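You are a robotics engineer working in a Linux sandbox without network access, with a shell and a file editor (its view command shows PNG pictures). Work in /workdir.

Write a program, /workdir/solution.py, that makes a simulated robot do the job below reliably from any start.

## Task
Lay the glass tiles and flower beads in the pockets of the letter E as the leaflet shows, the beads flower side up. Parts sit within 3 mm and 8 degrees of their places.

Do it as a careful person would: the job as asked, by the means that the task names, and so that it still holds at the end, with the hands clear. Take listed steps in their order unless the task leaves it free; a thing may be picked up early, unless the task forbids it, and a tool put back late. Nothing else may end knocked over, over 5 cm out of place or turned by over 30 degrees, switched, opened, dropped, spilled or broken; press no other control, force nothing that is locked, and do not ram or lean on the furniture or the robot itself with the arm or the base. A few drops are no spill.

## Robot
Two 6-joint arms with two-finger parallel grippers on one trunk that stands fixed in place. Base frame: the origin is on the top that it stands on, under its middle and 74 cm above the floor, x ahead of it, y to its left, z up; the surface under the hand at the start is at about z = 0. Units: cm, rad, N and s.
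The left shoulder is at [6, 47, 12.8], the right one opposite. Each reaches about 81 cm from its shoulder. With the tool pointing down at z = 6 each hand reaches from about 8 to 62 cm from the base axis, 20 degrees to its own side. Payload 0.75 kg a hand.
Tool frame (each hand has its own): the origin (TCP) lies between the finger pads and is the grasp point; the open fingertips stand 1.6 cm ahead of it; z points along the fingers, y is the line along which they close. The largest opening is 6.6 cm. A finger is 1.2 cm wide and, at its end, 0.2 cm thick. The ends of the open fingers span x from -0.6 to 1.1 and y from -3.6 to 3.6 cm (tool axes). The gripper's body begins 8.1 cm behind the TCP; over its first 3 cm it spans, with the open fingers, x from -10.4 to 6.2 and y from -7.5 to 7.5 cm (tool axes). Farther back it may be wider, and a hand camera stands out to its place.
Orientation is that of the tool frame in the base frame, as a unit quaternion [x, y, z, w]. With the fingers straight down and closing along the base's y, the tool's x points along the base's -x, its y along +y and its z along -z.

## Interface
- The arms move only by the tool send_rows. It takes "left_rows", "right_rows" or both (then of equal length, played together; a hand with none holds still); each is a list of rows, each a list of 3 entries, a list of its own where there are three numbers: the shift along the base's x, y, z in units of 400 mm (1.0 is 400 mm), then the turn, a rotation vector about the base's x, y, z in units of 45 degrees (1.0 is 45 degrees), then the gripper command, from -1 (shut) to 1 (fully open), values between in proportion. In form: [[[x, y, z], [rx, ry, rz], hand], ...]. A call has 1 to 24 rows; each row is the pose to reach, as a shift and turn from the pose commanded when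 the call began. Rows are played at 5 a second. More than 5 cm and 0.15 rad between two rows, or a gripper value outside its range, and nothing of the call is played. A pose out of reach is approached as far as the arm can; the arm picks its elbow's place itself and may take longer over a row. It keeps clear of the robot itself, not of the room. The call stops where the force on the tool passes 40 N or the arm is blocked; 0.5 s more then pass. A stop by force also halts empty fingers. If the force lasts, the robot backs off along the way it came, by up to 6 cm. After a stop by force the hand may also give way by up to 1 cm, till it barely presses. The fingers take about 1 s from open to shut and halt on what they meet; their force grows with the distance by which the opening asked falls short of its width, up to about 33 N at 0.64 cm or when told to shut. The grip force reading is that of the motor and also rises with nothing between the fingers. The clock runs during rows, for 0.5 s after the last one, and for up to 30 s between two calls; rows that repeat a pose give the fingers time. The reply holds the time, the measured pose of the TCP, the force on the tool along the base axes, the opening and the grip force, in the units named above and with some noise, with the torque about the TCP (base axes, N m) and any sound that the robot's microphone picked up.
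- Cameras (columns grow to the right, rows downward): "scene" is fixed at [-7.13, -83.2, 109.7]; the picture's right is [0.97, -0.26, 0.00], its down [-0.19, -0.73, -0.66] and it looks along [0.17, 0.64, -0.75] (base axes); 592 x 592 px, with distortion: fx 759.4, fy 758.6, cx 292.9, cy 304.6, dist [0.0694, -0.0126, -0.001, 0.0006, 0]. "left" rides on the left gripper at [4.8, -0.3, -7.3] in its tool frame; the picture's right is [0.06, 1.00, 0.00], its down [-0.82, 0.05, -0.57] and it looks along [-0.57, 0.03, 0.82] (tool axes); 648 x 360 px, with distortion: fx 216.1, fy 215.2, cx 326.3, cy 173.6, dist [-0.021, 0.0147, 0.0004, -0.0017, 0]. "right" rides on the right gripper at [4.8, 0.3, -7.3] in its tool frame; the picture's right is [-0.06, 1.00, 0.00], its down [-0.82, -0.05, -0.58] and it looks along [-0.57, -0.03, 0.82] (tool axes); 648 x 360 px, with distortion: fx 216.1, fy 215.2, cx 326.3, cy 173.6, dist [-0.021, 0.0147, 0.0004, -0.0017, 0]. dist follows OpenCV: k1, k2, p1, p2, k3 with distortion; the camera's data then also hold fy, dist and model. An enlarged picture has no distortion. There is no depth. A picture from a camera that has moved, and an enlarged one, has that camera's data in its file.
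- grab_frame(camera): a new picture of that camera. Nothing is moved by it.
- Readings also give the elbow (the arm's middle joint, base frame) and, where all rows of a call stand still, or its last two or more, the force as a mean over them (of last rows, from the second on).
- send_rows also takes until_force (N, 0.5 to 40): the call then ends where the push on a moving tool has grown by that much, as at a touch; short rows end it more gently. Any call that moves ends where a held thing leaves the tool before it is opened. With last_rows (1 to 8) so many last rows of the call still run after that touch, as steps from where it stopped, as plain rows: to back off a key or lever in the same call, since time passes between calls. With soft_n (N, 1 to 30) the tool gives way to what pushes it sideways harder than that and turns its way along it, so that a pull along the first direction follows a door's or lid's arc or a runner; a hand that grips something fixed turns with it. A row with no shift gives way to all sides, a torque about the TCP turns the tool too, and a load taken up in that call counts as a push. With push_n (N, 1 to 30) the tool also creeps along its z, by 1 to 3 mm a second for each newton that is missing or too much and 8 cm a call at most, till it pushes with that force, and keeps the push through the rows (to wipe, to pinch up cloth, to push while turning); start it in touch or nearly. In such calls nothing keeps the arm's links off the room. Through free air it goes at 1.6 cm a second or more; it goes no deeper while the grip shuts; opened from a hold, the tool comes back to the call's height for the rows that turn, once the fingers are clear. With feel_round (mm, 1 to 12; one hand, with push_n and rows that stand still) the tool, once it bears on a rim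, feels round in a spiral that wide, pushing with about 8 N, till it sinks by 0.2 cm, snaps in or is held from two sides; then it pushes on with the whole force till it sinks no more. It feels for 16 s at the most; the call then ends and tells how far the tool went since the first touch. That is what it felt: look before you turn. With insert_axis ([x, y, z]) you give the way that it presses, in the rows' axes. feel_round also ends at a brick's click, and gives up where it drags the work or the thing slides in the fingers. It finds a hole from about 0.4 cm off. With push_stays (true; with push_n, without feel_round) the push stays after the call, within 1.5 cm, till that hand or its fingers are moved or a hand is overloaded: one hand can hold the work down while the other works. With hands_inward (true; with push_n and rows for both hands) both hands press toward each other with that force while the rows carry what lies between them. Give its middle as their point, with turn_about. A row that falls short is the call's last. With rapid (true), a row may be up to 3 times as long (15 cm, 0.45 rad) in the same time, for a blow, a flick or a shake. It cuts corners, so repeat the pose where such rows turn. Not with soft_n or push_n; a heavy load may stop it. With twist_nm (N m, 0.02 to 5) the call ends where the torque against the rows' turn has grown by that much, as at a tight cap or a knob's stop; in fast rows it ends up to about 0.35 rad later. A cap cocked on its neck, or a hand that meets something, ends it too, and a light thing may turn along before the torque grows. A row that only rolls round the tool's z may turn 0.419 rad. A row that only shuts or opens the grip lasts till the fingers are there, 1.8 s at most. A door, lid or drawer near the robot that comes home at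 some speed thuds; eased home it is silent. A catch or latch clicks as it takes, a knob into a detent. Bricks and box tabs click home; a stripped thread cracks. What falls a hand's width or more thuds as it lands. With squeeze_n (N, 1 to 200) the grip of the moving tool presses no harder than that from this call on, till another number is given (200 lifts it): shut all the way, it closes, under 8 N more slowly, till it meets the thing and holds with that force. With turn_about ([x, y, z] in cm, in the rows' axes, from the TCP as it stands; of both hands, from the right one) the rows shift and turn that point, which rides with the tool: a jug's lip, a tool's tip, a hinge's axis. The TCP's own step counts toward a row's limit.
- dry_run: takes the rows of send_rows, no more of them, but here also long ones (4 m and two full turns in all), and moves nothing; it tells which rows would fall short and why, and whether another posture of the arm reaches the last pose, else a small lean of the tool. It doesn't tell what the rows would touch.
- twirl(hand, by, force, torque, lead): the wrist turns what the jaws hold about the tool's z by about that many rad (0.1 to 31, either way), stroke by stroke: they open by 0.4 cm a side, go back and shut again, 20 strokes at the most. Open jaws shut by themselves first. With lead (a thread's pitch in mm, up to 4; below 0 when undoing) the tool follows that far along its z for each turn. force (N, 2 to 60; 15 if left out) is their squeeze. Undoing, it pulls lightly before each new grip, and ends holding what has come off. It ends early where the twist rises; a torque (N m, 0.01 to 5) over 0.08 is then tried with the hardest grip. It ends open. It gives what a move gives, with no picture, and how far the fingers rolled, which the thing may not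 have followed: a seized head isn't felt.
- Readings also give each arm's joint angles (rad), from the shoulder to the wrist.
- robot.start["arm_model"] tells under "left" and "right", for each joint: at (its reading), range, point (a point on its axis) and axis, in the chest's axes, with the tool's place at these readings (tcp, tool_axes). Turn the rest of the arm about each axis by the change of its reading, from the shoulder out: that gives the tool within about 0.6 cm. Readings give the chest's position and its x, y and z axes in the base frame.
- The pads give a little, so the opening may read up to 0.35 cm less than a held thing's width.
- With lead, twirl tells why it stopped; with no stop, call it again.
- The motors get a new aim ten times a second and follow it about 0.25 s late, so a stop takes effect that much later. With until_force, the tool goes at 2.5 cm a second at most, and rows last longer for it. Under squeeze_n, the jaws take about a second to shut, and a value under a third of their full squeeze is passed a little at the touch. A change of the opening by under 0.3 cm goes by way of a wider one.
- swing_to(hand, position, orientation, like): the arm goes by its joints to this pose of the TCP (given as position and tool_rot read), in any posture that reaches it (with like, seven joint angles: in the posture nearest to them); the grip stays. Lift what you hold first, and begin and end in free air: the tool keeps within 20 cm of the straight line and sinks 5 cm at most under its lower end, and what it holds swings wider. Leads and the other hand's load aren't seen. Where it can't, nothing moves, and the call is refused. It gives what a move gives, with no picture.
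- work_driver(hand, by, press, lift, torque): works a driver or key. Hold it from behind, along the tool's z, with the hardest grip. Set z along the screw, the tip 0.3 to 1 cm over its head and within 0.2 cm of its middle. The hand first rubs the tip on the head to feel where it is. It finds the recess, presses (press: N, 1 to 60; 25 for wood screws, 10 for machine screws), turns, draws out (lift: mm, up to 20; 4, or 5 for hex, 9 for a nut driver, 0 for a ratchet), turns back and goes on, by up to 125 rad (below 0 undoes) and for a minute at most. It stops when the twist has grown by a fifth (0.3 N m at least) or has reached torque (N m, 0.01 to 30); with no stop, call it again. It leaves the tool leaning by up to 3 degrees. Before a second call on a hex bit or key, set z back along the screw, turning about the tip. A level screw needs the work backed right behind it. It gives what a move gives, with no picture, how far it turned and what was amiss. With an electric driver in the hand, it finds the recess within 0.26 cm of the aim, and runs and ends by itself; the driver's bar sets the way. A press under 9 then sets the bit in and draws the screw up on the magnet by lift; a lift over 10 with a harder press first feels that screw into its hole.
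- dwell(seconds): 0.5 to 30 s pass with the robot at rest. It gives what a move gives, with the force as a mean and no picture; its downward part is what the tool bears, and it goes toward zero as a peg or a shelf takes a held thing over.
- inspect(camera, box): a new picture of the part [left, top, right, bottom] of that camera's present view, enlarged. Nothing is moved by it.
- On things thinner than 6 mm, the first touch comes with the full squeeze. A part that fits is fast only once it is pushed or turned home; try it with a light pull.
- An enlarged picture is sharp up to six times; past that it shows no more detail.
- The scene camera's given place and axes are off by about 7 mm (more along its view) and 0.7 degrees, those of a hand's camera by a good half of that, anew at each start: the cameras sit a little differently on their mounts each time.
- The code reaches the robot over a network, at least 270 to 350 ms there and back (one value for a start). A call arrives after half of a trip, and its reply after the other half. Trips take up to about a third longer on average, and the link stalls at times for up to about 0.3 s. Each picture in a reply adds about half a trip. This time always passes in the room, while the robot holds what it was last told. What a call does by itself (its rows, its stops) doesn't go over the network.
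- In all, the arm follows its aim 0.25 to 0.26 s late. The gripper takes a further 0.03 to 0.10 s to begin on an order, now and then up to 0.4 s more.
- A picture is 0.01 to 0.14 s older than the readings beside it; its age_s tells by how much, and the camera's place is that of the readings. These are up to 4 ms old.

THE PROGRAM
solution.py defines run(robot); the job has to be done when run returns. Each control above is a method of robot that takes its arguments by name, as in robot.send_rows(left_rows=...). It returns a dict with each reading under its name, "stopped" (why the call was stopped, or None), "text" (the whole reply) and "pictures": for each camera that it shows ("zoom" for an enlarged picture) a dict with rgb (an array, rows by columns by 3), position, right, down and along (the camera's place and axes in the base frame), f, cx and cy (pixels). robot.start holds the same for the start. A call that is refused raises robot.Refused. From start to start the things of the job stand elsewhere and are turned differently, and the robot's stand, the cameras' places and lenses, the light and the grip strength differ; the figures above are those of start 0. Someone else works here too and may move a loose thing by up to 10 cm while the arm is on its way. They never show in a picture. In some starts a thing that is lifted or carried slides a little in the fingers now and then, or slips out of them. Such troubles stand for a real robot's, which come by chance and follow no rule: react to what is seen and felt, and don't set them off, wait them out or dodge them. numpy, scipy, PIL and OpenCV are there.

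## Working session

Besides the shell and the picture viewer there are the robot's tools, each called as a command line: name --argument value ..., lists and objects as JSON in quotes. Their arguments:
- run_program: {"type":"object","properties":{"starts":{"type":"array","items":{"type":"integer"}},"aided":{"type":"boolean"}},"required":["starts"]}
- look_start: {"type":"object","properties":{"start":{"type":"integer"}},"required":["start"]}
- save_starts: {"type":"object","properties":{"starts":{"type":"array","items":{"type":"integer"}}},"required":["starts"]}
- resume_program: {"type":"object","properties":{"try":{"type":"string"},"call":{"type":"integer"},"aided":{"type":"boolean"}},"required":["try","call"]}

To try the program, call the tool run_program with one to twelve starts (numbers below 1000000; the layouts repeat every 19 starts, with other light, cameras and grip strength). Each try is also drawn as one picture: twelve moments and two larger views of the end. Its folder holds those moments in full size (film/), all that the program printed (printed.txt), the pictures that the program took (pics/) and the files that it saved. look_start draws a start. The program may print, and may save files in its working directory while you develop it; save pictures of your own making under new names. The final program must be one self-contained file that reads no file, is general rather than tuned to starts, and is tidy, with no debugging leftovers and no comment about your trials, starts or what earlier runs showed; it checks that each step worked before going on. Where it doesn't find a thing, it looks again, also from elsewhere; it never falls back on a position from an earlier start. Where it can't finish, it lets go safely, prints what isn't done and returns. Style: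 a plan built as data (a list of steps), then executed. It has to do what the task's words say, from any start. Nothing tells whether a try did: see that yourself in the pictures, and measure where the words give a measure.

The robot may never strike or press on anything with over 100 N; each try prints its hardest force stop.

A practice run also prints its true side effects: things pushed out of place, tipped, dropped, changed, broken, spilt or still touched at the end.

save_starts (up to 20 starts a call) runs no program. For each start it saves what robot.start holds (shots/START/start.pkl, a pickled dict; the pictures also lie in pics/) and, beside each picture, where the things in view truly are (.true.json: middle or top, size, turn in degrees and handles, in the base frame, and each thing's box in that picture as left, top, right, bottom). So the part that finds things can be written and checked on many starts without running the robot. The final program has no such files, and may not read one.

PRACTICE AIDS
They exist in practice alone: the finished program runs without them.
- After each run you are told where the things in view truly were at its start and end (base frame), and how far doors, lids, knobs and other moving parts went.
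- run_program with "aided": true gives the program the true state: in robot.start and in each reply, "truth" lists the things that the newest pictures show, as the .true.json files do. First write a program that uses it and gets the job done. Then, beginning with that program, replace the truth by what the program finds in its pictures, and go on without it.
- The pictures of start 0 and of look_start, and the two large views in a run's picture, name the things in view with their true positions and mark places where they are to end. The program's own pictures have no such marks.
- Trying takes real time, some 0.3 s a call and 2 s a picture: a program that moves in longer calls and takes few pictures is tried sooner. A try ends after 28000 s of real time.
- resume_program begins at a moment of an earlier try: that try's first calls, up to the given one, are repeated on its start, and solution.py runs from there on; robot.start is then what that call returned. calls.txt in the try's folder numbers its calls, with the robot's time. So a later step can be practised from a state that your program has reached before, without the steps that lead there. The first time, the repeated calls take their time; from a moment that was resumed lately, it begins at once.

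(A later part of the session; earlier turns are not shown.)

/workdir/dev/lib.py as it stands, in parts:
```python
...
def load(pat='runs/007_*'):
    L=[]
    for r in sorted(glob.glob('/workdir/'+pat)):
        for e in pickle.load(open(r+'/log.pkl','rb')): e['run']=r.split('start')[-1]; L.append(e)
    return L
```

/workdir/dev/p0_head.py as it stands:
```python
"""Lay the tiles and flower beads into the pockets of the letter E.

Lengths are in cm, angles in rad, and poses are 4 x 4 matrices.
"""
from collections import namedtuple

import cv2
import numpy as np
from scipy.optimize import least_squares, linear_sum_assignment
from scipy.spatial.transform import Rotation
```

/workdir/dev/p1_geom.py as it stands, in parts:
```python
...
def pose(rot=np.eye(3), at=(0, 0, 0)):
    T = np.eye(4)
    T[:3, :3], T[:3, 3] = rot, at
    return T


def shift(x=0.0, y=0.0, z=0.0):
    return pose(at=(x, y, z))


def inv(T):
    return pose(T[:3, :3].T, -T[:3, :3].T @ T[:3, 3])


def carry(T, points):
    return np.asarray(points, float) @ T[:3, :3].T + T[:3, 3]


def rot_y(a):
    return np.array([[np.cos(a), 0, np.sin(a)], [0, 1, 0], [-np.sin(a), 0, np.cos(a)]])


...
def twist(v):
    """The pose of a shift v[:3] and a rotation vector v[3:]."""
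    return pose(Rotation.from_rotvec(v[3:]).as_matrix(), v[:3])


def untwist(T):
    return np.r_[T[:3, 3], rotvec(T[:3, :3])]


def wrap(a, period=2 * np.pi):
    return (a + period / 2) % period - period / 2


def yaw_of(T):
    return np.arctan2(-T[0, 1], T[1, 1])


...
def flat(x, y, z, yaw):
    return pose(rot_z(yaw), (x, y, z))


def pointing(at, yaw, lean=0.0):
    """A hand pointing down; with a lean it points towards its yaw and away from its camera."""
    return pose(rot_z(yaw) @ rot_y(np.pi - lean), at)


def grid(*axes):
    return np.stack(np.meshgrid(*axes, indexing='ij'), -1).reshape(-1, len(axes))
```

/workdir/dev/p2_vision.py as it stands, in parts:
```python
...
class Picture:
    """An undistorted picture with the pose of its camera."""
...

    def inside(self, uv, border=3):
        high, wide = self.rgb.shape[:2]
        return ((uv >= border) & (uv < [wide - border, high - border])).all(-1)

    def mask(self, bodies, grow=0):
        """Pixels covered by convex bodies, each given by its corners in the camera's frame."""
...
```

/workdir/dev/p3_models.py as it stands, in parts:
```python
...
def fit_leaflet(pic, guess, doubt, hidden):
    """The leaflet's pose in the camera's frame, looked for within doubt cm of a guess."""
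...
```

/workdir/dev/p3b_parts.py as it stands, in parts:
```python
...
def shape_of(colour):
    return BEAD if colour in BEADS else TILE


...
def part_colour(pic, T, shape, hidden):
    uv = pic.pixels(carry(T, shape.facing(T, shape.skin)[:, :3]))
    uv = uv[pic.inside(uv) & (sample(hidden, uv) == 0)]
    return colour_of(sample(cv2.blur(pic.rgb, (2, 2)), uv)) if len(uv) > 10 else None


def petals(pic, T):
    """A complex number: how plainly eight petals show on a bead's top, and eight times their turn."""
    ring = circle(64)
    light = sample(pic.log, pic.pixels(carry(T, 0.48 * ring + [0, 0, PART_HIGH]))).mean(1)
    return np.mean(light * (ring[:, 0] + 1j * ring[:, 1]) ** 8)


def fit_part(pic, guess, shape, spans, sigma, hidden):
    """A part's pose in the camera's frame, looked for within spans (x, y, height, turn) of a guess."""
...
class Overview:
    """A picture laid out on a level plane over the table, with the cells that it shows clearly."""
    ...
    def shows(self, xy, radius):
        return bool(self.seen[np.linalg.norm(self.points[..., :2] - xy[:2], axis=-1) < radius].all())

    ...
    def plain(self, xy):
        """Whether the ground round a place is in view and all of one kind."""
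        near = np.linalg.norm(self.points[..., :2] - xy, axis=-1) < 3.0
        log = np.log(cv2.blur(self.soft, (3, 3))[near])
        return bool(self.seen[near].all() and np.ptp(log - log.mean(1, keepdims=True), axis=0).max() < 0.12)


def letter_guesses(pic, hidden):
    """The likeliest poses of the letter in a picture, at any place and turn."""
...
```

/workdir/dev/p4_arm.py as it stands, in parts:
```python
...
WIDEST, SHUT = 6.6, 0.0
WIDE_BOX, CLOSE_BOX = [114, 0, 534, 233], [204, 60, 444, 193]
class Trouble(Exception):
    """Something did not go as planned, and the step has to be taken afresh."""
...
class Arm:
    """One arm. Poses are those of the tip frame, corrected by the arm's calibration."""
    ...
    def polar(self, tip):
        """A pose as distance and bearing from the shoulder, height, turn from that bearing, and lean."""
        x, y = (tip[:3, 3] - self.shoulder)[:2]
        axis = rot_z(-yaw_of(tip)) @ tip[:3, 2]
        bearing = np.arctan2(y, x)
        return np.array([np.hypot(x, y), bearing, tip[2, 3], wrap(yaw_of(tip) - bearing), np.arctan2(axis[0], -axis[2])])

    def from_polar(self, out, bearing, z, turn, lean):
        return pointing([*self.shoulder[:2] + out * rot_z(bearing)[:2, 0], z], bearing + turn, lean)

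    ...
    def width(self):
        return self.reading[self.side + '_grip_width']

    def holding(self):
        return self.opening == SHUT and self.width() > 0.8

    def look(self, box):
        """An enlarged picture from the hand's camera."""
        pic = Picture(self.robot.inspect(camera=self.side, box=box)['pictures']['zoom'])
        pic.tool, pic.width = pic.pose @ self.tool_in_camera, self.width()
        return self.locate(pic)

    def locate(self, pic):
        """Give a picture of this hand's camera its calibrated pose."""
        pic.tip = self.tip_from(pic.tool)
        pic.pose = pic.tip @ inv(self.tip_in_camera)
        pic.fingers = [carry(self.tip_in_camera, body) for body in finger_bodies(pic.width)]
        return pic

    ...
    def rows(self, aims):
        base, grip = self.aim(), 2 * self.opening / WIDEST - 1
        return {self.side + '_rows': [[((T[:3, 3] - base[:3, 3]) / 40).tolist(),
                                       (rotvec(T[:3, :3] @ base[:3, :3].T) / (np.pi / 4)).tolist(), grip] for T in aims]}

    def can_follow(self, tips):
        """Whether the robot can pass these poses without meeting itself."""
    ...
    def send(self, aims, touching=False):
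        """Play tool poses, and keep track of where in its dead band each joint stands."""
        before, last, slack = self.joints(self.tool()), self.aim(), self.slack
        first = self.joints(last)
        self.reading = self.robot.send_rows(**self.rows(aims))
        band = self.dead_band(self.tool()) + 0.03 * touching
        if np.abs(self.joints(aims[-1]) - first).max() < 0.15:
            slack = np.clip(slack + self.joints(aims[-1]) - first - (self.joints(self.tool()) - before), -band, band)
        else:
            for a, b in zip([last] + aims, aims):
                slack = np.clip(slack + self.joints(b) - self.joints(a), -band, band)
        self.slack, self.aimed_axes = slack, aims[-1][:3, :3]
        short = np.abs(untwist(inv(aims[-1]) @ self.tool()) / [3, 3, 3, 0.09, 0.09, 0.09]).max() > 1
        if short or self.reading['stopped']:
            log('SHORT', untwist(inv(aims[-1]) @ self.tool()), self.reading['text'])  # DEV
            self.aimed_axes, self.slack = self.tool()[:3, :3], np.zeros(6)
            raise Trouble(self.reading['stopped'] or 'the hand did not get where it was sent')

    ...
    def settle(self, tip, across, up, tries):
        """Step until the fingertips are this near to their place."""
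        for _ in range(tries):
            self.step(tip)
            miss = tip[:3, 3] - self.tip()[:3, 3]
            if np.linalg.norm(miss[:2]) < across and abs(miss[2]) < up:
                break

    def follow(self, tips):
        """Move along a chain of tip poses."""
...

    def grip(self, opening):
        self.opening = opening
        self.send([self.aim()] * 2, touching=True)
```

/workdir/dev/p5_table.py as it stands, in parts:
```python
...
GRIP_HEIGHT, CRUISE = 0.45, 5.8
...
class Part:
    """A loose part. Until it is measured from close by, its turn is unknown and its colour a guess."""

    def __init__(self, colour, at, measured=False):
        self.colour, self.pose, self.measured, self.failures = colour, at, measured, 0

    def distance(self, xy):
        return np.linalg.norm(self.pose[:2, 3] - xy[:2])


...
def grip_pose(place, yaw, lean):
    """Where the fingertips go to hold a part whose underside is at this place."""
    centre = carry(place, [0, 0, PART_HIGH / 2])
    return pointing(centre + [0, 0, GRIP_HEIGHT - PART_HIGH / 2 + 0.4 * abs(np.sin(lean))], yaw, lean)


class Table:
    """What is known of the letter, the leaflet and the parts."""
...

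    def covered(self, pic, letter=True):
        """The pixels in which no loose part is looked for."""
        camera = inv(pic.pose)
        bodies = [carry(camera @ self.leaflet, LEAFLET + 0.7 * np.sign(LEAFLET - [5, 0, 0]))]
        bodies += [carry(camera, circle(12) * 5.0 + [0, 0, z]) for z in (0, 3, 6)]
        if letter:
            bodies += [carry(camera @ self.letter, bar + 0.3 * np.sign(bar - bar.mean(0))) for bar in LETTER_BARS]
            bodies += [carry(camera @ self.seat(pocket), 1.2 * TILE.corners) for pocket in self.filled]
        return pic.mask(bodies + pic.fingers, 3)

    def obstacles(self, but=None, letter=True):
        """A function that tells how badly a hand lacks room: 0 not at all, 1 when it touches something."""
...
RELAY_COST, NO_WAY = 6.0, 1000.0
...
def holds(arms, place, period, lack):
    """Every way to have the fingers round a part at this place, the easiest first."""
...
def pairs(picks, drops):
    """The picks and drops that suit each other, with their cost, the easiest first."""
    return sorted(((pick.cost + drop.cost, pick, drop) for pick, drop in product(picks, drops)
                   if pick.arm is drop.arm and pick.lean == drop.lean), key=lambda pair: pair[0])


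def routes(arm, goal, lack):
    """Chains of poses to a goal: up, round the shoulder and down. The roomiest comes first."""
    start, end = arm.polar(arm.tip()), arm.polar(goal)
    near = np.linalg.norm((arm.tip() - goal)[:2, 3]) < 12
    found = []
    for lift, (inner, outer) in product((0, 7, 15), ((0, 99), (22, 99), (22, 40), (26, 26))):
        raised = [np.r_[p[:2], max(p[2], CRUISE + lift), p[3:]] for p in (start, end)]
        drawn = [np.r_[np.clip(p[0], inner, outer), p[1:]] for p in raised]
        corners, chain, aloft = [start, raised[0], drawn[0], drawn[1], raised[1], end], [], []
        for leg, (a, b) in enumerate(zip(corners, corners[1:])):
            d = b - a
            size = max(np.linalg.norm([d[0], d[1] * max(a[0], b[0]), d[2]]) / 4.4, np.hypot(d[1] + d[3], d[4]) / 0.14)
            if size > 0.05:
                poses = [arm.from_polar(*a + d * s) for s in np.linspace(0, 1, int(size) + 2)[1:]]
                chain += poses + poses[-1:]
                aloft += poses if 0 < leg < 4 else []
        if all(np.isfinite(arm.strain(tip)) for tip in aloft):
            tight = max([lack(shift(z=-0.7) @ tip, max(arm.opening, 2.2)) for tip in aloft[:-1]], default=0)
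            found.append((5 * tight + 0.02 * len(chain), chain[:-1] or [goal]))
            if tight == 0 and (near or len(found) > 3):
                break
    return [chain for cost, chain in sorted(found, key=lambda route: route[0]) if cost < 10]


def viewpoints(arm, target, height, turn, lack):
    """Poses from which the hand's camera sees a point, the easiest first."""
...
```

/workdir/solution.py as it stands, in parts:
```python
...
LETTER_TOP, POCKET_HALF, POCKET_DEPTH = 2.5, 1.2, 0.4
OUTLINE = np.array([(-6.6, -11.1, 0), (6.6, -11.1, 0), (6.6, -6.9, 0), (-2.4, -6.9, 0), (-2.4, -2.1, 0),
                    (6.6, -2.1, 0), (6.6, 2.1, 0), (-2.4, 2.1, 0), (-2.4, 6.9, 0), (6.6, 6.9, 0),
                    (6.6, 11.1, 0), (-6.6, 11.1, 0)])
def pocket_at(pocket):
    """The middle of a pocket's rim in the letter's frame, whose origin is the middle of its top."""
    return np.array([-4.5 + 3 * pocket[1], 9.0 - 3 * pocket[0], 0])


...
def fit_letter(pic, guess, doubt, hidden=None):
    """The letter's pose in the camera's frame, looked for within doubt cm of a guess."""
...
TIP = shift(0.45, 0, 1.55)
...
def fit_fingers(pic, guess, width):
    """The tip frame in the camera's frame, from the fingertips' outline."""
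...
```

View /workdir/start0/pics/000_scene.png

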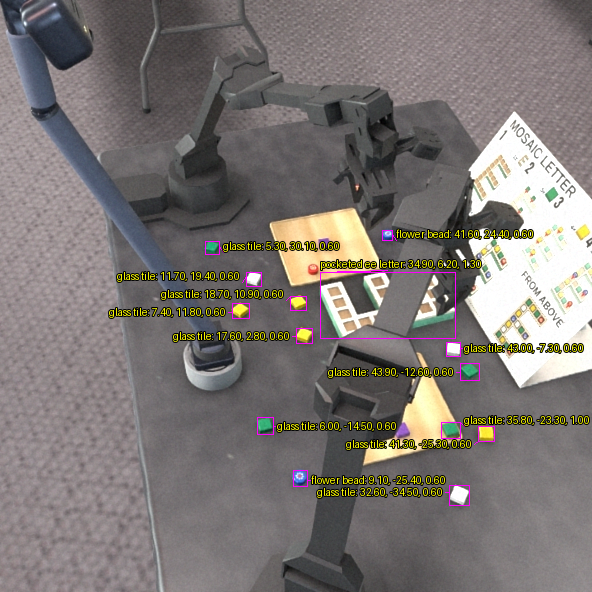

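View /workdir/runs/007_start1/film.png

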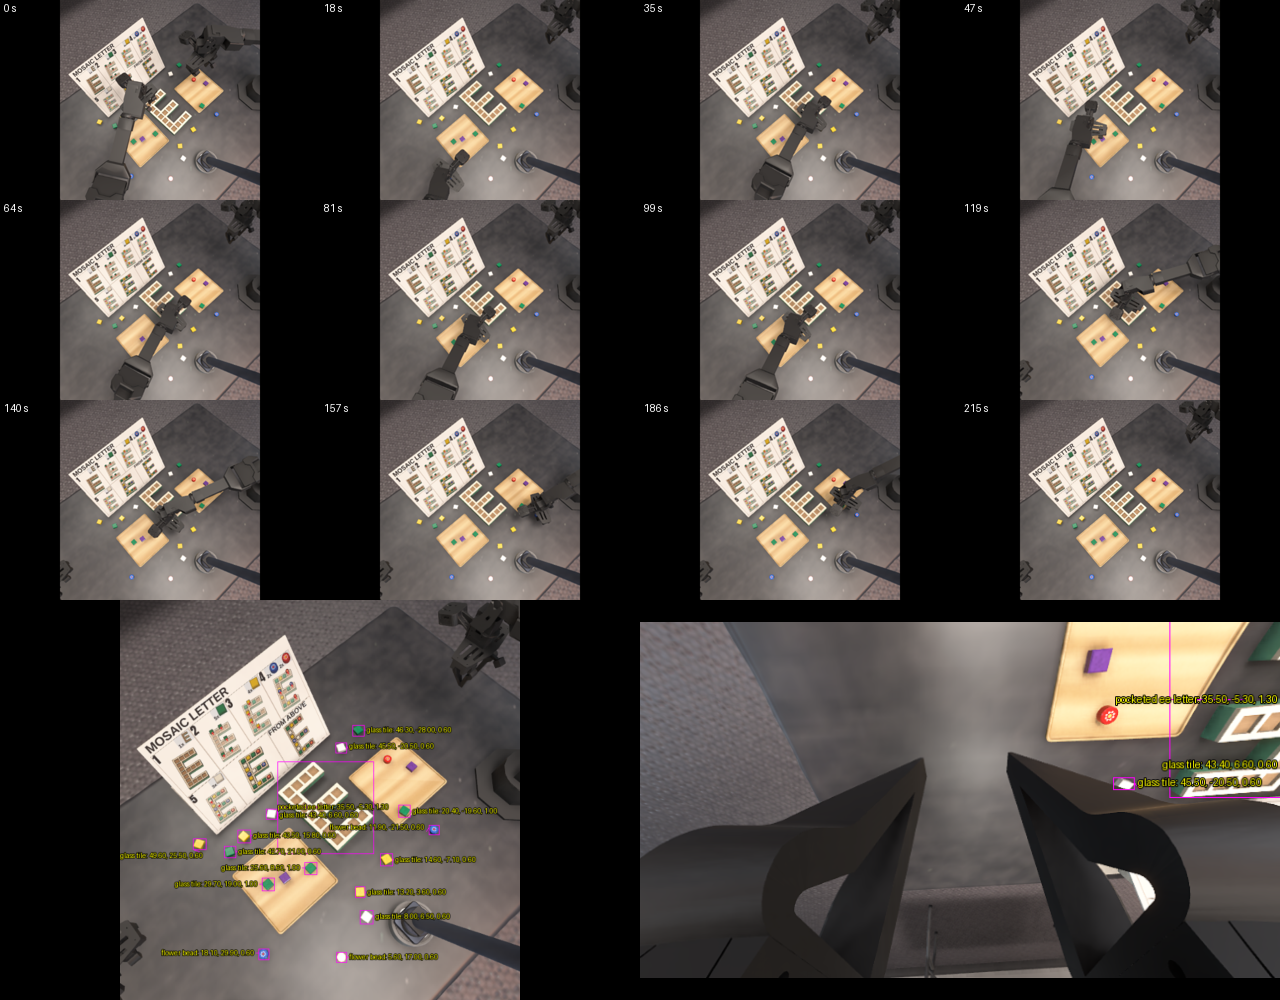

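```bash
cd /workdir && python3 - <<'E'
s=open('dev/p0_head.py').read()
s=s.replace("from collections import namedtuple\n","from collections import namedtuple\nfrom functools import lru_cache\nfrom itertools import product\n")
open('dev/p0_head.py','w').write(s)
s=open('dev/p1_geom.py').read()
s=s.replace('''def pointing(''','''def level(T, z=None):
    return flat(T[0, 3], T[1, 3], T[2, 3] if z is None else z, yaw_of(T))


def apart(a, b):
    """The level distance between two poses."""
    return np.linalg.norm((a - b)[:2, 3])


def turned_like(T, yaw, period):
    """The same pose of a symmetric thing, with its frame turned as near as can be to a yaw."""
    return T @ flat(0, 0, 0, period * np.round(wrap(yaw - yaw_of(T)) / period))


def pointing(''')
open('dev/p1_geom.py','w').write(s)
s=open('dev/p2_vision.py').read()
s=s.replace('''    def inside(self''','''    def grounded(self, T, z):
        """A pose in the camera's frame, moved along the line of sight to a known height and levelled."""
        sight = self.pose[:3, :3] @ T[:3, 3]
        return flat(*self.pose[:3, 3] + sight * (z - self.pose[2, 3]) / sight[2], yaw_of(self.pose @ T))

    def inside(self''')
open('dev/p2_vision.py','w').write(s)
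s=open('dev/p4_arm.py').read()
s=s.replace('''        pic.tool, pic.width = pic.pose @ self.tool_in_camera, self.width()
        return self.locate(pic)
''','''        pic.tool, pic.width = pic.pose @ self.tool_in_camera, self.width()
        keep(self.locate(pic), self)  # DEV
        return self.locate(pic)
''')
s=s.replace("        self.reading = self.robot.send_rows(**self.rows(aims))\n","        self.reading = self.robot.send_rows(**self.rows(aims))\n        DEV['clock'] = self.reading['clock']  # DEV\n")
open('dev/p4_arm.py','w').write(s)
E
cat > dev/p9_dev.py <<'E'


import pickle, time, traceback
DEV = dict(clock=0.0, pics=[], job=None, t0=time.process_time())
np.set_printoptions(precision=2, suppress=True, linewidth=200)


def log(*args):
    text = ' '.join('%.2f' % a if isinstance(a, float) else str(a) for a in args)
    with open('log.txt', 'a') as f:
        f.write('%6.1f p%d %s\n' % (DEV['clock'], len(DEV['pics']) - 1, text))


def keep(pic, arm=None):
    t = DEV['job'].table
    e = dict(f=pic.f, centre=pic.centre, pose=pic.pose.copy(), letter=t.letter, leaflet=t.leaflet, filled=list(t.filled),
             loose=[(p.colour, p.pose, p.measured) for p in t.loose], clock=DEV['clock'])
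    if arm:
        e.update(side=arm.side, tool=pic.tool, tip=pic.tip, tic=arm.tip_in_camera, width=pic.width, errors=arm.errors,
                 held=getattr(arm, 'held', None))
    DEV['pics'].append(e)
    if len(DEV['pics']) % 10 == 0:
        dump()


def dump():
    pickle.dump(DEV['pics'], open('log.pkl', 'wb'))


def deg(T):
    return untwist(T) * [10, 10, 10, 57.3, 57.3, 57.3]


real_run = run


def run(robot):
    try:
        real_run(robot)
    except Exception:
        log(traceback.format_exc())
        print(traceback.format_exc()[-900:])
    log('cpu', time.process_time() - DEV['t0'])
    dump()
E
cat > build.py <<'E'
import sys,re
final='final' in sys.argv
parts='p0_head p1_geom p2_vision p3_models p3b_parts p4_arm p5_table p6_job'.split()
text='\n\n\n'.join(open(f'/workdir/dev/{p}.py').read().strip('\n') for p in parts)+'\n'
if final:
    text=''.join(l for l in text.splitlines(True) if not l.rstrip().endswith('# DEV'))
else:
    text+=open('/workdir/dev/p9_dev.py').read()
    for a in sys.argv[1:]:
        if a.endswith('.py'): text+='\n'+open(a).read()
compile(text,'solution.py','exec')
open('/workdir/solution.py','w').write(text)
print(len(text.splitlines()),'lines')
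E
cat > dev/p6_job.py <<'E'
# ------------------------------------------------------------------ the job

LEAFLET_STEPS = [('green', [(0, 0), (0, 2), (3, 2), (6, 0), (6, 2)]),
                 ('yellow', [(0, 1), (2, 0), (4, 0), (6, 1)]),
                 ('blue', [(3, 0), (3, 3)]), ('red', [(0, 3), (6, 3)]),
                 ('white', [(1, 0), (3, 1), (5, 0)])]
COLOURS = {pocket: colour for colour, pockets in LEAFLET_STEPS for pocket in pockets}
REST = np.array([25, 0, 24, 0, 0])


class Job:
    def __init__(self, robot):
        self.robot, self.table = robot, Table()
        self.arms = [Arm(robot, 'left'), Arm(robot, 'right')]
        self.scenes, self.scene_error, self.scene_letter = [], np.eye(4), None
        self.empty_spots, self.lost_at = [], None
        self.load = None
        DEV['job'] = self  # DEV

    # moving

    def travel(self, arm, tip):
        """Move to a pose by a free route, if there is one."""
        for chain in routes(arm, tip, self.table.obstacles())[:3]:
            if arm.can_follow(chain):
                arm.follow(chain)
                log('   went', arm.side, arm.polar(tip), len(chain), (tip - arm.tip())[:3, 3] * 10)  # DEV
                return True
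        log('   no route', arm.side, arm.polar(tip))  # DEV
        return False

    def park(self, arm):
        rest = arm.from_polar(*REST)
        if np.linalg.norm((arm.tip() - rest)[:3, 3]) > 4 and not self.travel(arm, rest):
            raise Trouble('the arm has no way back')

    def go(self, arm, tip):
        self.park(self.arms[arm is self.arms[0]])
        return self.travel(arm, tip)

    def view(self, arms, target, height, turn=0.0):
        """Take a picture of a point from above, with whichever of these hands does it best."""
        lack = self.table.obstacles()
        options = [(cost, arm, tip) for arm in arms for cost, tip in viewpoints(arm, target, height, turn, lack)]
        for _, arm, tip in sorted(options, key=lambda option: option[0])[:8]:
            arm.opening = SHUT if arm.holding() else WIDEST
            if self.go(arm, tip):
                return arm.look(WIDE_BOX)
        raise Trouble('no hand can look there')

    def scene(self):
        high, wide = self.robot.start['pictures']['scene']['rgb'].shape[:2]
        pic = Picture(self.robot.inspect(camera='scene', box=[0, 0, wide, high])['pictures']['zoom'])
        pic.pose = self.scene_error @ pic.pose
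        keep(pic)  # DEV
        return pic

    # finding the letter and the leaflet

    def find_letter(self, pic, least, hidden):
        """Search a whole picture for the letter."""
        fits = [fit_letter(pic, inv(pic.pose) @ guess, 1.0, hidden, self.table.filled) for guess in letter_guesses(pic, hidden)]
        fit = max(fits, key=lambda fit: fit.found * fit.share)
        log('find letter', fit.found, fit.share, deg(pic.grounded(fit.pose, LETTER_TOP)))  # DEV
        if fit.share < least or fit.found < 80:
            return False
        self.table.letter = pic.grounded(fit.pose, LETTER_TOP)
        return True

    def hand_mask(self, pic):
        """The pixels that the fingers and what they hold cover."""
        held = [carry(self.load.seen, 1.05 * self.load.shape.corners)] if self.load and pic.fingers else []
        return pic.mask(pic.fingers + held, 3)

    def track_letter(self, pic, doubt):
        """The letter's pose in a hand's picture, or None if it is not where it was."""
        fit = fit_letter(pic, inv(pic.pose) @ self.table.letter, doubt, self.hand_mask(pic), self.table.filled)
        log('  letter', fit.found, fit.share, deg(inv(self.table.letter) @ pic.pose @ fit.pose))  # DEV
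        if fit.share < 0.65 or fit.found < 40 or apart(pic.pose @ fit.pose, self.table.letter) > max(1.8, doubt - 2.2):
            return None
        self.table.letter = pic.grounded(fit.pose, LETTER_TOP)
        return fit.pose

    def refind_letter(self, arm):
        """Look for the letter from high above its last place, and then with the scene camera."""
        for turn in (0, 1.0, -1.0):
            pic = self.view([arm], self.table.letter[:3, 3], 20, turn)
            if self.find_letter(pic, 0.7, self.hand_mask(pic)):
                return
            self.park(arm)
            pic = self.scene()
            if self.find_letter(pic, 0.5, self.hand_mask(pic)):
                return
        raise Trouble('the letter is not to be seen')

    def overviews(self):
        """Pictures of the whole table: the scene camera's, then the hands' from high up."""
        yield self.scenes[-1]
        for arm in self.arms:
            for lean in (0, 0.4):
                arm.sweep([38, 0.9 * arm.sign, 30, 0, lean])
                yield arm.look(WIDE_BOX)
            arm.sweep(REST)

    def get_bearings(self):
        """Draw the arms back, and find the letter and the leaflet behind it."""
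        self.scenes.append(self.scene())
        for arm in self.arms:
            arm.sweep(REST)
        self.scenes.append(self.scene())
        table, done = self.table, False
        for pic in self.overviews():
            hidden = self.hand_mask(pic)
            if table.letter is None and self.find_letter(pic, 0.5, hidden) and not pic.fingers:
                self.scene_letter = table.letter
            if table.letter is not None and table.leaflet is None:
                fit = fit_leaflet(pic, inv(pic.pose) @ shift(*table.letter[:2, 3] + [18, 0]), 20, hidden)
                log('leaflet', fit.found, fit.share, deg(level(pic.pose @ fit.pose, 0)))  # DEV
                if fit.found > 50 and fit.share > 0.4:
                    table.leaflet = level(pic.pose @ fit.pose, 0)
            if table.leaflet is not None:
                return
        raise Trouble('the letter or the leaflet is not to be seen')

    def calibrate(self, arm):
        """Learn from three views of the letter where the fingertips and the camera truly are."""
        views, fingers, usual = [], [], arm.tool_in_camera @ TIP
        for height, turn in ((11, 0), (9, -0.8), (7, 0.8)):
            pic = self.view([arm], self.table.letter[:3, 3], height, turn * arm.sign)
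            fit = fit_fingers(pic, usual, pic.width)
            if fit.share > 0.7:
                fingers.append(untwist(inv(usual) @ fit.pose))
            log('  fingers', fit.share, deg(inv(usual) @ fit.pose))  # DEV
            seen = self.track_letter(pic, 6)
            if seen is None:
                self.refind_letter(arm)
                raise Trouble('the letter had been moved')
            views.append((pic.tool, seen))
        if not fingers:
            raise Trouble('the fingertips are not to be seen')
        arm.tip_in_camera = usual @ twist(np.median(fingers, 0))
        if not arm.calibrate(views):
            raise Trouble('the views of the letter do not agree')
        self.table.letter = arm.locate(pic).grounded(seen, LETTER_TOP)
        log('  letter at', deg(self.table.letter))  # DEV

    # finding the parts

    def take_stock(self):
        """Set the scene camera right by the letter, and list the parts that it shows."""
        if self.scene_letter is not None and apart(self.table.letter, self.scene_letter) < 3.5:
            self.scene_error = shift(*(self.table.letter - self.scene_letter)[:2, 3])
            self.table.leaflet = self.scene_error @ self.table.leaflet
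        for pic in self.scenes[::-1]:
            pic.pose = self.scene_error @ pic.pose
        self.note_parts(self.scenes[-1])
        log('stock', self.scene_error[:2, 3], [(p.colour, *p.pose[:2, 3].round().tolist()) for p in self.table.loose])  # DEV

    def note_parts(self, pic):
        """Bring the list of loose parts up to date with a picture."""
        table = self.table
        view = Overview(pic, 0.9, 0.25, table.covered(pic) | self.hand_mask(pic))
        spots = view.spots()
        for xy, colour in spots:
            part = min(table.loose, key=lambda part: part.distance(xy), default=None)
            if part is None or part.distance(xy) > 2.4:
                if colour != 'white' or all(np.linalg.norm(xy - empty) > 2.4 for empty in self.empty_spots):
                    table.loose.append(Part(colour, shift(*xy)))
                    log('  new part', colour, xy)  # DEV
            elif pic.fingers and not part.measured and view.shows(xy, 1.2):
                part.pose = shift(*xy)
                part.colour = part.colour if colour == 'white' else colour
        for part in table.loose[:]:
            unseen = all(part.distance(xy) > 2.4 for xy, _ in spots)
            if pic.fingers and not part.measured and unseen and view.shows(part.pose[:2, 3], 3.0):
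                log('  gone', part.colour, part.pose[:2, 3])  # DEV
                table.loose.remove(part)
        return view

    def search(self, colour):
        """Look over the table until a loose part of this colour turns up."""
        targets = [] if self.lost_at is None else [(self.lost_at, 16, turn) for turn in (0, 1.5, -1.5)]
        targets += [(part.pose[:3, 3], 10, 0) for part in self.table.loose if part.colour == 'white' and not part.measured]
        targets += [(target, 22, 0) for target in grid([27, 48, 5], [14, 40, -14, -40], [0])]
        for number, (target, height, turn) in enumerate(targets):
            try:
                self.note_parts(self.view(self.arms, target, height, turn))
            except Trouble:
                self.recover()
            if number % 4 == 0:
                self.note_parts(self.scene())
            if any(part.colour == colour for part in self.table.loose):
                return
        self.empty_spots = []
        raise Trouble(f'no {colour} part is to be seen')

    def measure(self, pic, part, doubt):
        """Fit a loose part in a hand's picture; if it is not there, strike it off."""
        hidden, guess = pic.mask(pic.fingers, 2), inv(pic.pose) @ part.pose
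        if part.measured:
            spans, shapes = (doubt, doubt, doubt / 2, 0.12), [part.shape]
        else:
            spans, shapes, guess = (1.0, 1.0, 0, np.pi / 4), [TILE, BEAD], guess @ shift(z=0.2)
        fits = [(fit_part(pic, guess, shape, spans, (0.5, 0.5, 0.3, 0.015, 0.015, 0.1), hidden), shape) for shape in shapes]
        fit, shape = max(fits, key=lambda pair: pair[0].score)
        colour = part_colour(pic, fit.pose, shape, hidden)
        log('  part', part.colour, colour, [(f.found, round(f.share, 2), round(f.score, 2)) for f, _ in fits], deg(inv(part.pose) @ pic.pose @ fit.pose), 'at', (pic.pose @ fit.pose)[:3, 3], abs(petals(pic, fit.pose)))  # DEV
        if fit.share < 0.45 or colour is None or shape is not shape_of(colour):
            self.table.loose.remove(part)
            self.lost_at = part.pose[:3, 3]
            self.empty_spots.append(part.pose[:2, 3])
            raise Trouble('the part is not where it was')
        turn = np.angle(petals(pic, fit.pose)) / 8 if shape.round else 0
        part.seen = fit.pose @ flat(0, 0, 0, turn)
        part.colour, part.pose, part.measured = colour, level(pic.pose @ part.seen), True

    # choosing

    def picks(self, part):
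        period = part.shape.period if part.measured else np.pi / 4
        return holds(self.arms, part.pose, period, self.table.obstacles(but=part))

    def drops(self, pocket):
        return holds(self.arms, self.table.seat(pocket), shape_of(COLOURS[pocket]).period, self.table.obstacles(letter=False))

    def choose(self, pocket):
        """The loose part for this pocket that leaves the best ones for the other pockets of its colour."""
        colour = COLOURS[pocket]
        if all(part.colour != colour for part in self.table.loose):
            self.search(colour)
        parts = [part for part in self.table.loose if part.colour == colour]
        pockets = [pocket] + [p for p in COLOURS if COLOURS[p] == colour and p != pocket and p not in self.table.filled]
        picks, drops = [self.picks(part) for part in parts], [self.drops(p) for p in pockets]
        costs = np.array([[effort(pick, drop) + 3 * part.failures for part, pick in zip(parts, picks)] for drop in drops])
        log('choose', pocket, colour, costs.round(1).tolist())  # DEV
        costs[0] -= 2 * NO_WAY
        return parts[linear_sum_assignment(costs)[1][0]]

    def reachable(self, hold):
        arm = hold.arm
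        return any(arm.can_follow(chain) for chain in routes(arm, hold.tip, self.table.obstacles())[:1])

    # handling

    def pick(self, part, hold):
        """Put the fingers round a part, looking as they go down, and lift it."""
        arm = hold.arm
        log('pick', arm.side, part.colour, part.pose[:3, 3], arm.polar(hold.tip), hold.cost, hold.opening)  # DEV
        arm.opening = hold.opening
        if not self.go(arm, shift(z=2.4) @ hold.tip):
            raise Trouble('no way to the part')
        part.pose = turned_like(part.pose, yaw_of(hold.tip), part.shape.period)
        self.measure(arm.look(CLOSE_BOX), part, 0.9)
        tip = grip_pose(part.pose, yaw_of(part.pose), hold.lean)
        arm.step(shift(z=1.3) @ tip, turn=True)
        arm.settle(shift(z=1.2) @ tip, (hold.opening - 2.3) / 4, 0.5, 3)
        for _ in range(3):
            arm.settle(tip, 0.25, 0.12, 3)
            self.measure(arm.look(CLOSE_BOX), part, 0.3)
            tip = grip_pose(part.pose, yaw_of(part.pose), hold.lean)
            miss = (tip - arm.tip())[:3, 3]
            log('  grip miss', miss * 10)  # DEV
            if np.linalg.norm(miss[:2]) < 0.3 and abs(miss[2]) < 0.2:
                break
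        else:
            raise Trouble('the fingers do not get round the part')
        arm.grip(SHUT)
        self.table.loose.remove(part)
        self.load, part.arm, part.lean = part, arm, hold.lean
        held = inv(arm.tip_in_camera) @ part.seen
        part.seen = arm.tip_in_camera @ shift(y=-held[1, 3]) @ held
        log('  shut', arm.width(), deg(shift(z=-0.45) @ pose(rot_y(np.pi)) @ held))  # DEV
        arm.step(shift(z=2.5) @ tip)
        self.check_load(arm.look(CLOSE_BOX))

    def check_load(self, pic):
        """Make sure that the part is still held, and see how it sits in the fingers."""
        part = self.load
        if not part.arm.holding():
            raise Trouble('the part is not in the fingers')
        hidden = pic.mask(pic.fingers, 1)
        fit = fit_part(pic, part.seen, part.shape, (0.1, 0.1, 0, 0), (0.05, 0.05, 0.05, 0.01, 0.02, 0.03), hidden)
        fresh = fit_part(pic, part.seen, part.shape, (0.6, 0.1, 0.5, 0.1), (0.3, 0.1, 0.3, 0.02, 0.15, 0.05), hidden)
        log('  held', pic.width, fit.share, fit.score, deg(inv(part.seen) @ fit.pose), fresh.share, fresh.score, deg(inv(part.seen) @ fresh.pose))  # DEV
        part.seen = fresh.pose if fresh.score > fit.score + 0.12 else fit.pose

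    def bringing(self, place, height, turn=True):
        """The tip pose that brings the held part to a height over a place."""
        part, arm = self.load, self.load.arm
        held = inv(arm.tip_in_camera) @ part.seen
        now = arm.tip() @ held
        goal = pose(place[:3, :3] if turn else now[:3, :3], carry(place, [0, 0, height]))
        return goal @ inv(held)

    def sight_pocket(self, pocket, box, doubt):
        """The pose of a pocket's seat as the carrying hand sees it, and the held part's pose in that seat's frame."""
        part, arm = self.load, self.load.arm
        pic = arm.look(box)
        self.check_load(pic)
        letter = self.track_letter(pic, doubt)
        if letter is None:
            return None, None
        seat = pic.pose @ letter @ shift(*pocket_at(pocket) - [0, 0, POCKET_DEPTH])
        seat = turned_like(seat, yaw_of(pic.pose @ part.seen), part.shape.period)
        miss = untwist(inv(seat) @ pic.pose @ part.seen)
        log('  MISS', miss * [10, 10, 10, 57.3, 57.3, 57.3], arm.reading[arm.side + '_ft_force'])  # DEV
        return seat, miss

    def insert(self, pocket):
        """Carry the held part over its pocket, line it up by sight, set it in and let go."""
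        part, arm = self.load, self.load.arm
        for drop in [drop for drop in self.drops(pocket) if drop.arm is arm and drop.lean == part.lean][:4]:
            seat = turned_like(self.table.seat(pocket), yaw_of(drop.tip), part.shape.period)
            if self.go(arm, self.bringing(seat, 2.2)):
                break
        else:
            return self.set_down(pocket)
        log('drop', pocket, arm.polar(drop.tip), drop.cost, drop.opening)  # DEV
        seat, miss = self.sight_pocket(pocket, WIDE_BOX, 4)
        for _ in range(16):
            if seat is None:
                self.refind_letter(arm)
                raise Trouble('the letter had been moved')
            off, height, askew = np.linalg.norm(miss[:2]), miss[2], np.linalg.norm(miss[3:])
            if height < 0.15 and off < 0.25:
                break
            if askew > 0.05 or off > 0.45:
                arm.step(self.bringing(seat, 1.45), turn=True)
            elif off > 0.11 or height > 1.2:
                arm.step(self.bringing(seat, 0.75, turn=False), touching=height < 0.5)
            else:
                arm.step(self.bringing(seat, -0.25, turn=False), touching=True)
            seat, miss = self.sight_pocket(pocket, CLOSE_BOX, 0.5)
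        else:
            raise Trouble('the part does not go into its pocket')
        self.release(drop.opening)
        self.table.filled.append(pocket)
        self.check_pocket(arm.look(CLOSE_BOX), pocket)

    def release(self, opening):
        arm, self.load = self.load.arm, None
        arm.grip(opening)
        arm.step(shift(z=2.4) @ arm.tip())

    def check_pocket(self, pic, pocket):
        letter = self.track_letter(pic, 0.5)
        if letter is None:
            return
        seat, shape = letter @ shift(*pocket_at(pocket) - [0, 0, POCKET_DEPTH]), shape_of(COLOURS[pocket])
        hidden = pic.mask(pic.fingers, 2)
        fit = fit_part(pic, seat, shape, (0.4, 0.4, 0.5, 0.12), (0.3, 0.3, 0.3, 0.08, 0.08, 0.1), hidden)
        flower = petals(pic, fit.pose)
        log('SEATED', pocket, part_colour(pic, fit.pose, shape, hidden), fit.share, fit.score, deg(inv(seat) @ fit.pose), abs(flower), np.degrees(np.angle(flower)) / 8)  # DEV

    def set_down(self, pocket=None):
        """Lay the held part on a free piece of the table, from where it goes well into its pocket."""
        part, arm, table = self.load, self.load.arm, self.table
        lack, ground = table.obstacles(), Overview(self.scenes[-1], 0, 0.25, table.covered(self.scenes[-1]))
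        drops, options = self.drops(pocket) if pocket else [], []
        spots = [spot for spot in grid(np.arange(10, 45, 3.0), np.arange(-33, 34, 3.0), [0])
                 if lack(pointing(spot + [0, 0, GRIP_HEIGHT], 0), WIDEST) < 0.1 and table.room(spot) > 5.5]
        middle = np.mean([arm.shoulder] + [drop.arm.shoulder for drop in drops[:1]], 0) * [0, 0.45, 0] + [18, 0, 0]
        spots = [spot for spot in sorted(spots, key=lambda spot: np.linalg.norm(spot - middle)) if ground.plain(spot[:2])]
        for spot in spots[:24]:
            place = flat(*spot, yaw_of(table.letter))
            ways = holds(self.arms, place, part.shape.period, lack)
            puts = [put for put in ways if put.arm is arm and put.lean == part.lean]
            if puts:
                options.append((puts[0].cost + (effort(ways, drops) if drops else 0), place, puts[0]))
        for cost, place, put in sorted(options, key=lambda option: option[0])[:5]:
            log('set down', place[:2, 3], cost, arm.polar(put.tip))  # DEV
            place = turned_like(place, yaw_of(put.tip), part.shape.period)
            if not self.go(arm, self.bringing(place, 7) @ shift(x=-3.5)):
                continue
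            pic = arm.look(WIDE_BOX)
            self.check_load(pic)
            self.note_parts(pic)
            if table.room(place[:3, 3]) > 4.5 and self.go(arm, self.bringing(place, 1.5)):
                arm.step(self.bringing(place, 0.7), turn=True)
                arm.step(self.bringing(place, -0.1, turn=False), touching=True)
                arm.step(self.bringing(place, -0.3, turn=False), touching=True)
                part.pose = level(arm.tip() @ inv(arm.tip_in_camera) @ part.seen)
                log('  put', part.pose[:3, 3])  # DEV
                table.loose.append(part)
                return self.release(3.7)
        raise Trouble('there is no room to lay the part down')

    def fill(self, pocket):
        """Get the right part into a pocket, by way of the table if one hand cannot do it alone."""
        for _ in range(8):
            if pocket in self.table.filled:
                return
            if self.load:
                self.insert(pocket)
                continue
            part = self.choose(pocket)
            picks = self.picks(part)
            if not part.measured:
                pic = self.view([picks[0].arm] if picks else self.arms, part.pose[:3, 3] + [0, 0, 0.6], 8)
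                self.note_parts(pic)
                if part not in self.table.loose:
                    self.lost_at = part.pose[:3, 3]
                    continue
                self.measure(pic, part, 1.0)
                if part.colour != COLOURS[pocket]:
                    continue
                picks = self.picks(part)
            drops = self.drops(pocket)
            direct = [pick for cost, pick, drop in pairs(picks, drops) if cost <= effort(picks, drops)]
            hold = next((hold for hold in (direct[:1] + picks)[:8] if self.reachable(hold)), None)
            part.failures += 1
            if hold is None:
                raise Trouble('the part is out of reach')
            self.pick(part, hold)
            part.failures -= 1
            if not direct:
                self.set_down(pocket)
        raise Trouble('the pocket is still empty')

    def recover(self):
        """After a trouble: note a lost part, and lift the hands clear."""
        if self.load and not self.load.arm.holding():
            self.lost_at, self.load = self.load.arm.tip()[:3, 3] * [1, 1, 0], None
        for arm in self.arms:
            if arm.tip()[2, 3] < CRUISE - 0.5:
                try:
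                    arm.step(shift(z=CRUISE - arm.tip()[2, 3]) @ arm.tip())
                except Trouble:
                    pass

    def finish(self):
        for arm in self.arms:
            self.park(arm)


Step = namedtuple('Step', 'name action args')


def make_plan(job):
    return ([Step('find the letter and the leaflet', job.get_bearings, ())]
            + [Step(f'calibrate the {arm.side} hand', job.calibrate, (arm,)) for arm in job.arms]
            + [Step('list the parts', job.take_stock, ())]
            + [Step(f'lay a {colour} part in pocket {pocket}', job.fill, (pocket,)) for pocket, colour in COLOURS.items()]
            + [Step('draw the hands back', job.finish, ())])


def run(robot):
    job = Job(robot)
    for step in make_plan(job):
        log('=====', step.name)  # DEV
        for _ in range(5):
            try:
                step.action(*step.args)
                break
            except Trouble as trouble:
                log('TROUBLE', trouble)  # DEV
                job.recover()
        else:
            print('Not done:', step.name)
            job.finish()
            return
E
python3 - <<'E'
s=open('/workdir/dev/p5_table.py').read()
s=s.replace('''    def __init__(self, colour, at, measured=False):
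        self.colour, self.pose, self.measured, self.failures = colour, at, measured, 0
''','''    def __init__(self, colour, at):
        self.colour, self.pose, self.measured, self.failures = colour, at, False, 0
        self.seen = self.arm = self.lean = None

    @property
    def shape(self):
        return shape_of(self.colour)
''')
s=s.replace('''    def covered(self''','''    def room(self, spot):
        """The distance from a point on the table to the nearest part or to the letter."""
        beyond = np.maximum(np.abs(carry(inv(self.letter), spot))[:2] - OUTLINE.max(0)[:2], 0)
        return min([np.linalg.norm(beyond) + PART_HALF] + [part.distance(spot) for part in self.loose])

    def covered(self''')
s=s.replace('''def routes(''','''def effort(picks, drops):
    """The cost of the best way from a place to a pocket, with or without a stop on the table."""
    if not picks or not drops:
        return NO_WAY
    return min([picks[0].cost + drops[0].cost + RELAY_COST] + [cost for cost, _, _ in pairs(picks, drops)[:1]])


def routes(''')
open('/workdir/dev/p5_table.py','w').write(s)
s=open('/workdir/dev/p4_arm.py').read()
s=s.replace('''    def grip(self''','''    def sweep(self, goal):
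        """Swing straight to a polar pose, high above the table."""
        start = self.polar(self.tip())
        self.follow([self.from_polar(*start + share * (goal - start)) for share in np.linspace(0.1, 1, 10)])

    def grip(self''')
open('/workdir/dev/p4_arm.py','w').write(s)
E
cd /workdir && python3 build.py
```

```text
1399 lines
```

run_program --starts '[1,4]'

```text
start 1: the program ran to its end; ended at 64 s after 44 calls; force stops 0; side effects: mo l1 is still touched; picture: runs/008_start1/film.png
truly, at the start (base frame, cm): pocketed ee letter middle [30.4, -3.8, 1.3], turned -86.0 degrees; glass tile middle [30.0, 19.0, 1.0], turned -179.0 degrees; glass tile middle [43.5, 15.8, 0.6], turned -171.0 degrees; glass tile middle [42.7, 21.0, 0.6], turned 161.0 degrees; flower bead middle [5.6, 17.0, 0.6], turned 39.0 degrees; glass tile middle [8.0, 6.5, 0.6], turned 102.0 degrees; glass tile middle [49.6, 25.5, 0.6], turned 119.0 degrees; flower bead middle [18.5, 29.9, 0.6], turned -85.0 degrees; glass tile middle [43.4, 6.6, 0.6], turned 129.0 degrees; glass tile middle [46.3, -28.0, 0.6], turned 85.0 degrees; flower bead middle [12.2, -21.6, 0.6], turned 153.0 degrees; glass tile middle [13.2, 3.6, 0.6], turned 52.0 degrees; glass tile middle [45.5, -20.5, 0.6], turned 158.0 degrees; glass tile middle [25.7, 8.5, 1.0], turned 2.0 degrees; glass tile middle [14.6, -7.1, 0.6], turned 78.0 degrees; glass tile middle [20.4, -19.4, 1.0], turned -169.0 degrees
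truly, at the end (base frame, cm): pocketed ee letter middle [30.4, -3.8, 1.3], turned -86.0 degrees; glass tile middle [39.0, 1.4, 3.5], turned -178.0 degrees; glass tile middle [43.5, 15.8, 0.6], turned -171.0 degrees; glass tile middle [42.7, 21.0, 0.6], turned 161.0 degrees; flower bead middle [5.6, 17.0, 0.6], turned 39.0 degrees; glass tile middle [8.0, 6.5, 0.6], turned 102.0 degrees; glass tile middle [49.6, 25.5, 0.6], turned 119.0 degrees; flower bead middle [18.5, 29.9, 0.6], turned -85.0 degrees; glass tile middle [43.4, 6.6, 0.6], turned 129.0 degrees; glass tile middle [46.3, -28.0, 0.6], turned 85.0 degrees; flower bead middle [12.2, -21.6, 0.6], turned 153.0 degrees; glass tile middle [13.2, 3.6, 0.6], turned 52.0 degrees; glass tile middle [45.5, -20.5, 0.6], turned 158.0 degrees; glass tile middle [25.6, 8.6, 1.0], turned 2.0 degrees; glass tile middle [14.6, -7.1, 0.6], turned 78.0 degrees; glass tile middle [20.4, -19.4, 1.0], turned -169.0 degrees
Traceback (most recent call last):
  File "solution.py", line 1394, in run
    real_run(robot)
    ~~~~~~~~^^^^^^^
  File "solution.py", line 1347, in run
    step.action(*step.args)
    ~~~~~~~~~~~^^^^^^^^^^^^
  File "solution.py", line 1288, in fill
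    self.insert(pocket)
    ~~~~~~~~~~~^^^^^^^^
  File "solution.py", line 1224, in insert
    arm.step(self.bringing(seat, 0.75, turn=False), touching=height < 0.5)
    ~~~~~~~~^^^^^^^^^^^^^^^^^^^^^^^^^^^^^^^^^^^^^^^^^^^^^^^^^^^^^^^^^^^^^^
  File "solution.py", line 697, in step
    log('   step', (tip[:3, 3] - self.tip()[:3, 3]) * 10, 'turn' * turn, 'touch' * touching)  # DEV
                                                                         ~~~~~~~~^~~~~~~~~~
TypeError: can't multiply sequence by non-int of type 'numpy.bool'

start 4: the program ran to its end; ended at 69 s after 46 calls; force stops 0; side effects: mo l1 is still touched; picture: runs/008_start4/film.png
truly, at the start (base frame, cm): pocketed ee letter middle [30.7, -1.6, 1.3], turned -93.0 degrees; glass tile middle [15.7, 8.4, 0.6], turned 178.0 degrees; glass tile middle [23.8, 37.2, 0.6], turned 87.0 degrees; glass tile middle [39.7, 16.0, 0.6], turned 177.0 degrees; flower bead middle [23.8, 15.0, 1.0], turned 142.0 degrees; glass tile middle [33.1, 36.2, 0.6], turned -65.0 degrees; glass tile middle [19.3, 26.9, 1.0], turned 122.0 degrees; flower bead middle [38.3, 23.9, 0.6], turned 169.0 degrees; glass tile middle [32.5, 16.7, 1.0], turned -47.0 degrees; glass tile middle [30.5, -15.7, 1.0], turned -20.0 degrees; flower bead middle [15.3, -36.9, 0.6], turned -178.0 degrees; glass tile middle [32.7, -37.1, 0.6], turned 66.0 degrees; glass tile middle [11.1, -30.2, 0.6], turned 146.0 degrees; glass tile middle [15.2, 0.4, 0.6], turned -57.0 degrees; glass tile middle [42.1, -30.6, 0.6], turned -96.0 degrees; glass tile middle [4.9, -13.3, 0.6], turned 143.0 degrees
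truly, at the end (base frame, cm): pocketed ee letter middle [30.7, -1.6, 1.3], turned -93.0 degrees; glass tile middle [40.0, 2.4, 3.5], turned 177.0 degrees; glass tile middle [23.8, 37.2, 0.6], turned 87.0 degrees; glass tile middle [39.7, 16.0, 0.6], turned 177.0 degrees; flower bead middle [23.8, 15.0, 1.0], turned 142.0 degrees; glass tile middle [33.1, 36.2, 0.6], turned -65.0 degrees; glass tile middle [19.4, 27.0, 1.0], turned 122.0 degrees; flower bead middle [38.3, 23.9, 0.6], turned 169.0 degrees; glass tile middle [32.5, 16.7, 1.0], turned -48.0 degrees; glass tile middle [30.5, -15.7, 1.0], turned -20.0 degrees; flower bead middle [15.3, -36.9, 0.6], turned -178.0 degrees; glass tile middle [32.7, -37.1, 0.6], turned 66.0 degrees; glass tile middle [11.1, -30.2, 0.6], turned 146.0 degrees; glass tile middle [15.2, 0.4, 0.6], turned -57.0 degrees; glass tile middle [42.1, -30.6, 0.6], turned -96.0 degrees; glass tile middle [4.9, -13.3, 0.6], turned 143.0 degrees
Traceback (most recent call last):
  File "solution.py", line 1394, in run
    real_run(robot)
    ~~~~~~~~^^^^^^^
  File "solution.py", line 1347, in run
    step.action(*step.args)
    ~~~~~~~~~~~^^^^^^^^^^^^
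  File "solution.py", line 1288, in fill
    self.insert(pocket)
    ~~~~~~~~~~~^^^^^^^^
  File "solution.py", line 1224, in insert
    arm.step(self.bringing(seat, 0.75, turn=False), touching=height < 0.5)
    ~~~~~~~~^^^^^^^^^^^^^^^^^^^^^^^^^^^^^^^^^^^^^^^^^^^^^^^^^^^^^^^^^^^^^^
  File "solution.py", line 697, in step
    log('   step', (tip[:3, 3] - self.tip()[:3, 3]) * 10, 'turn' * turn, 'touch' * touching)  # DEV
                                                                         ~~~~~~~~^~~~~~~~~~
TypeError: can't multiply sequence by non-int of type 'numpy.bool'
```

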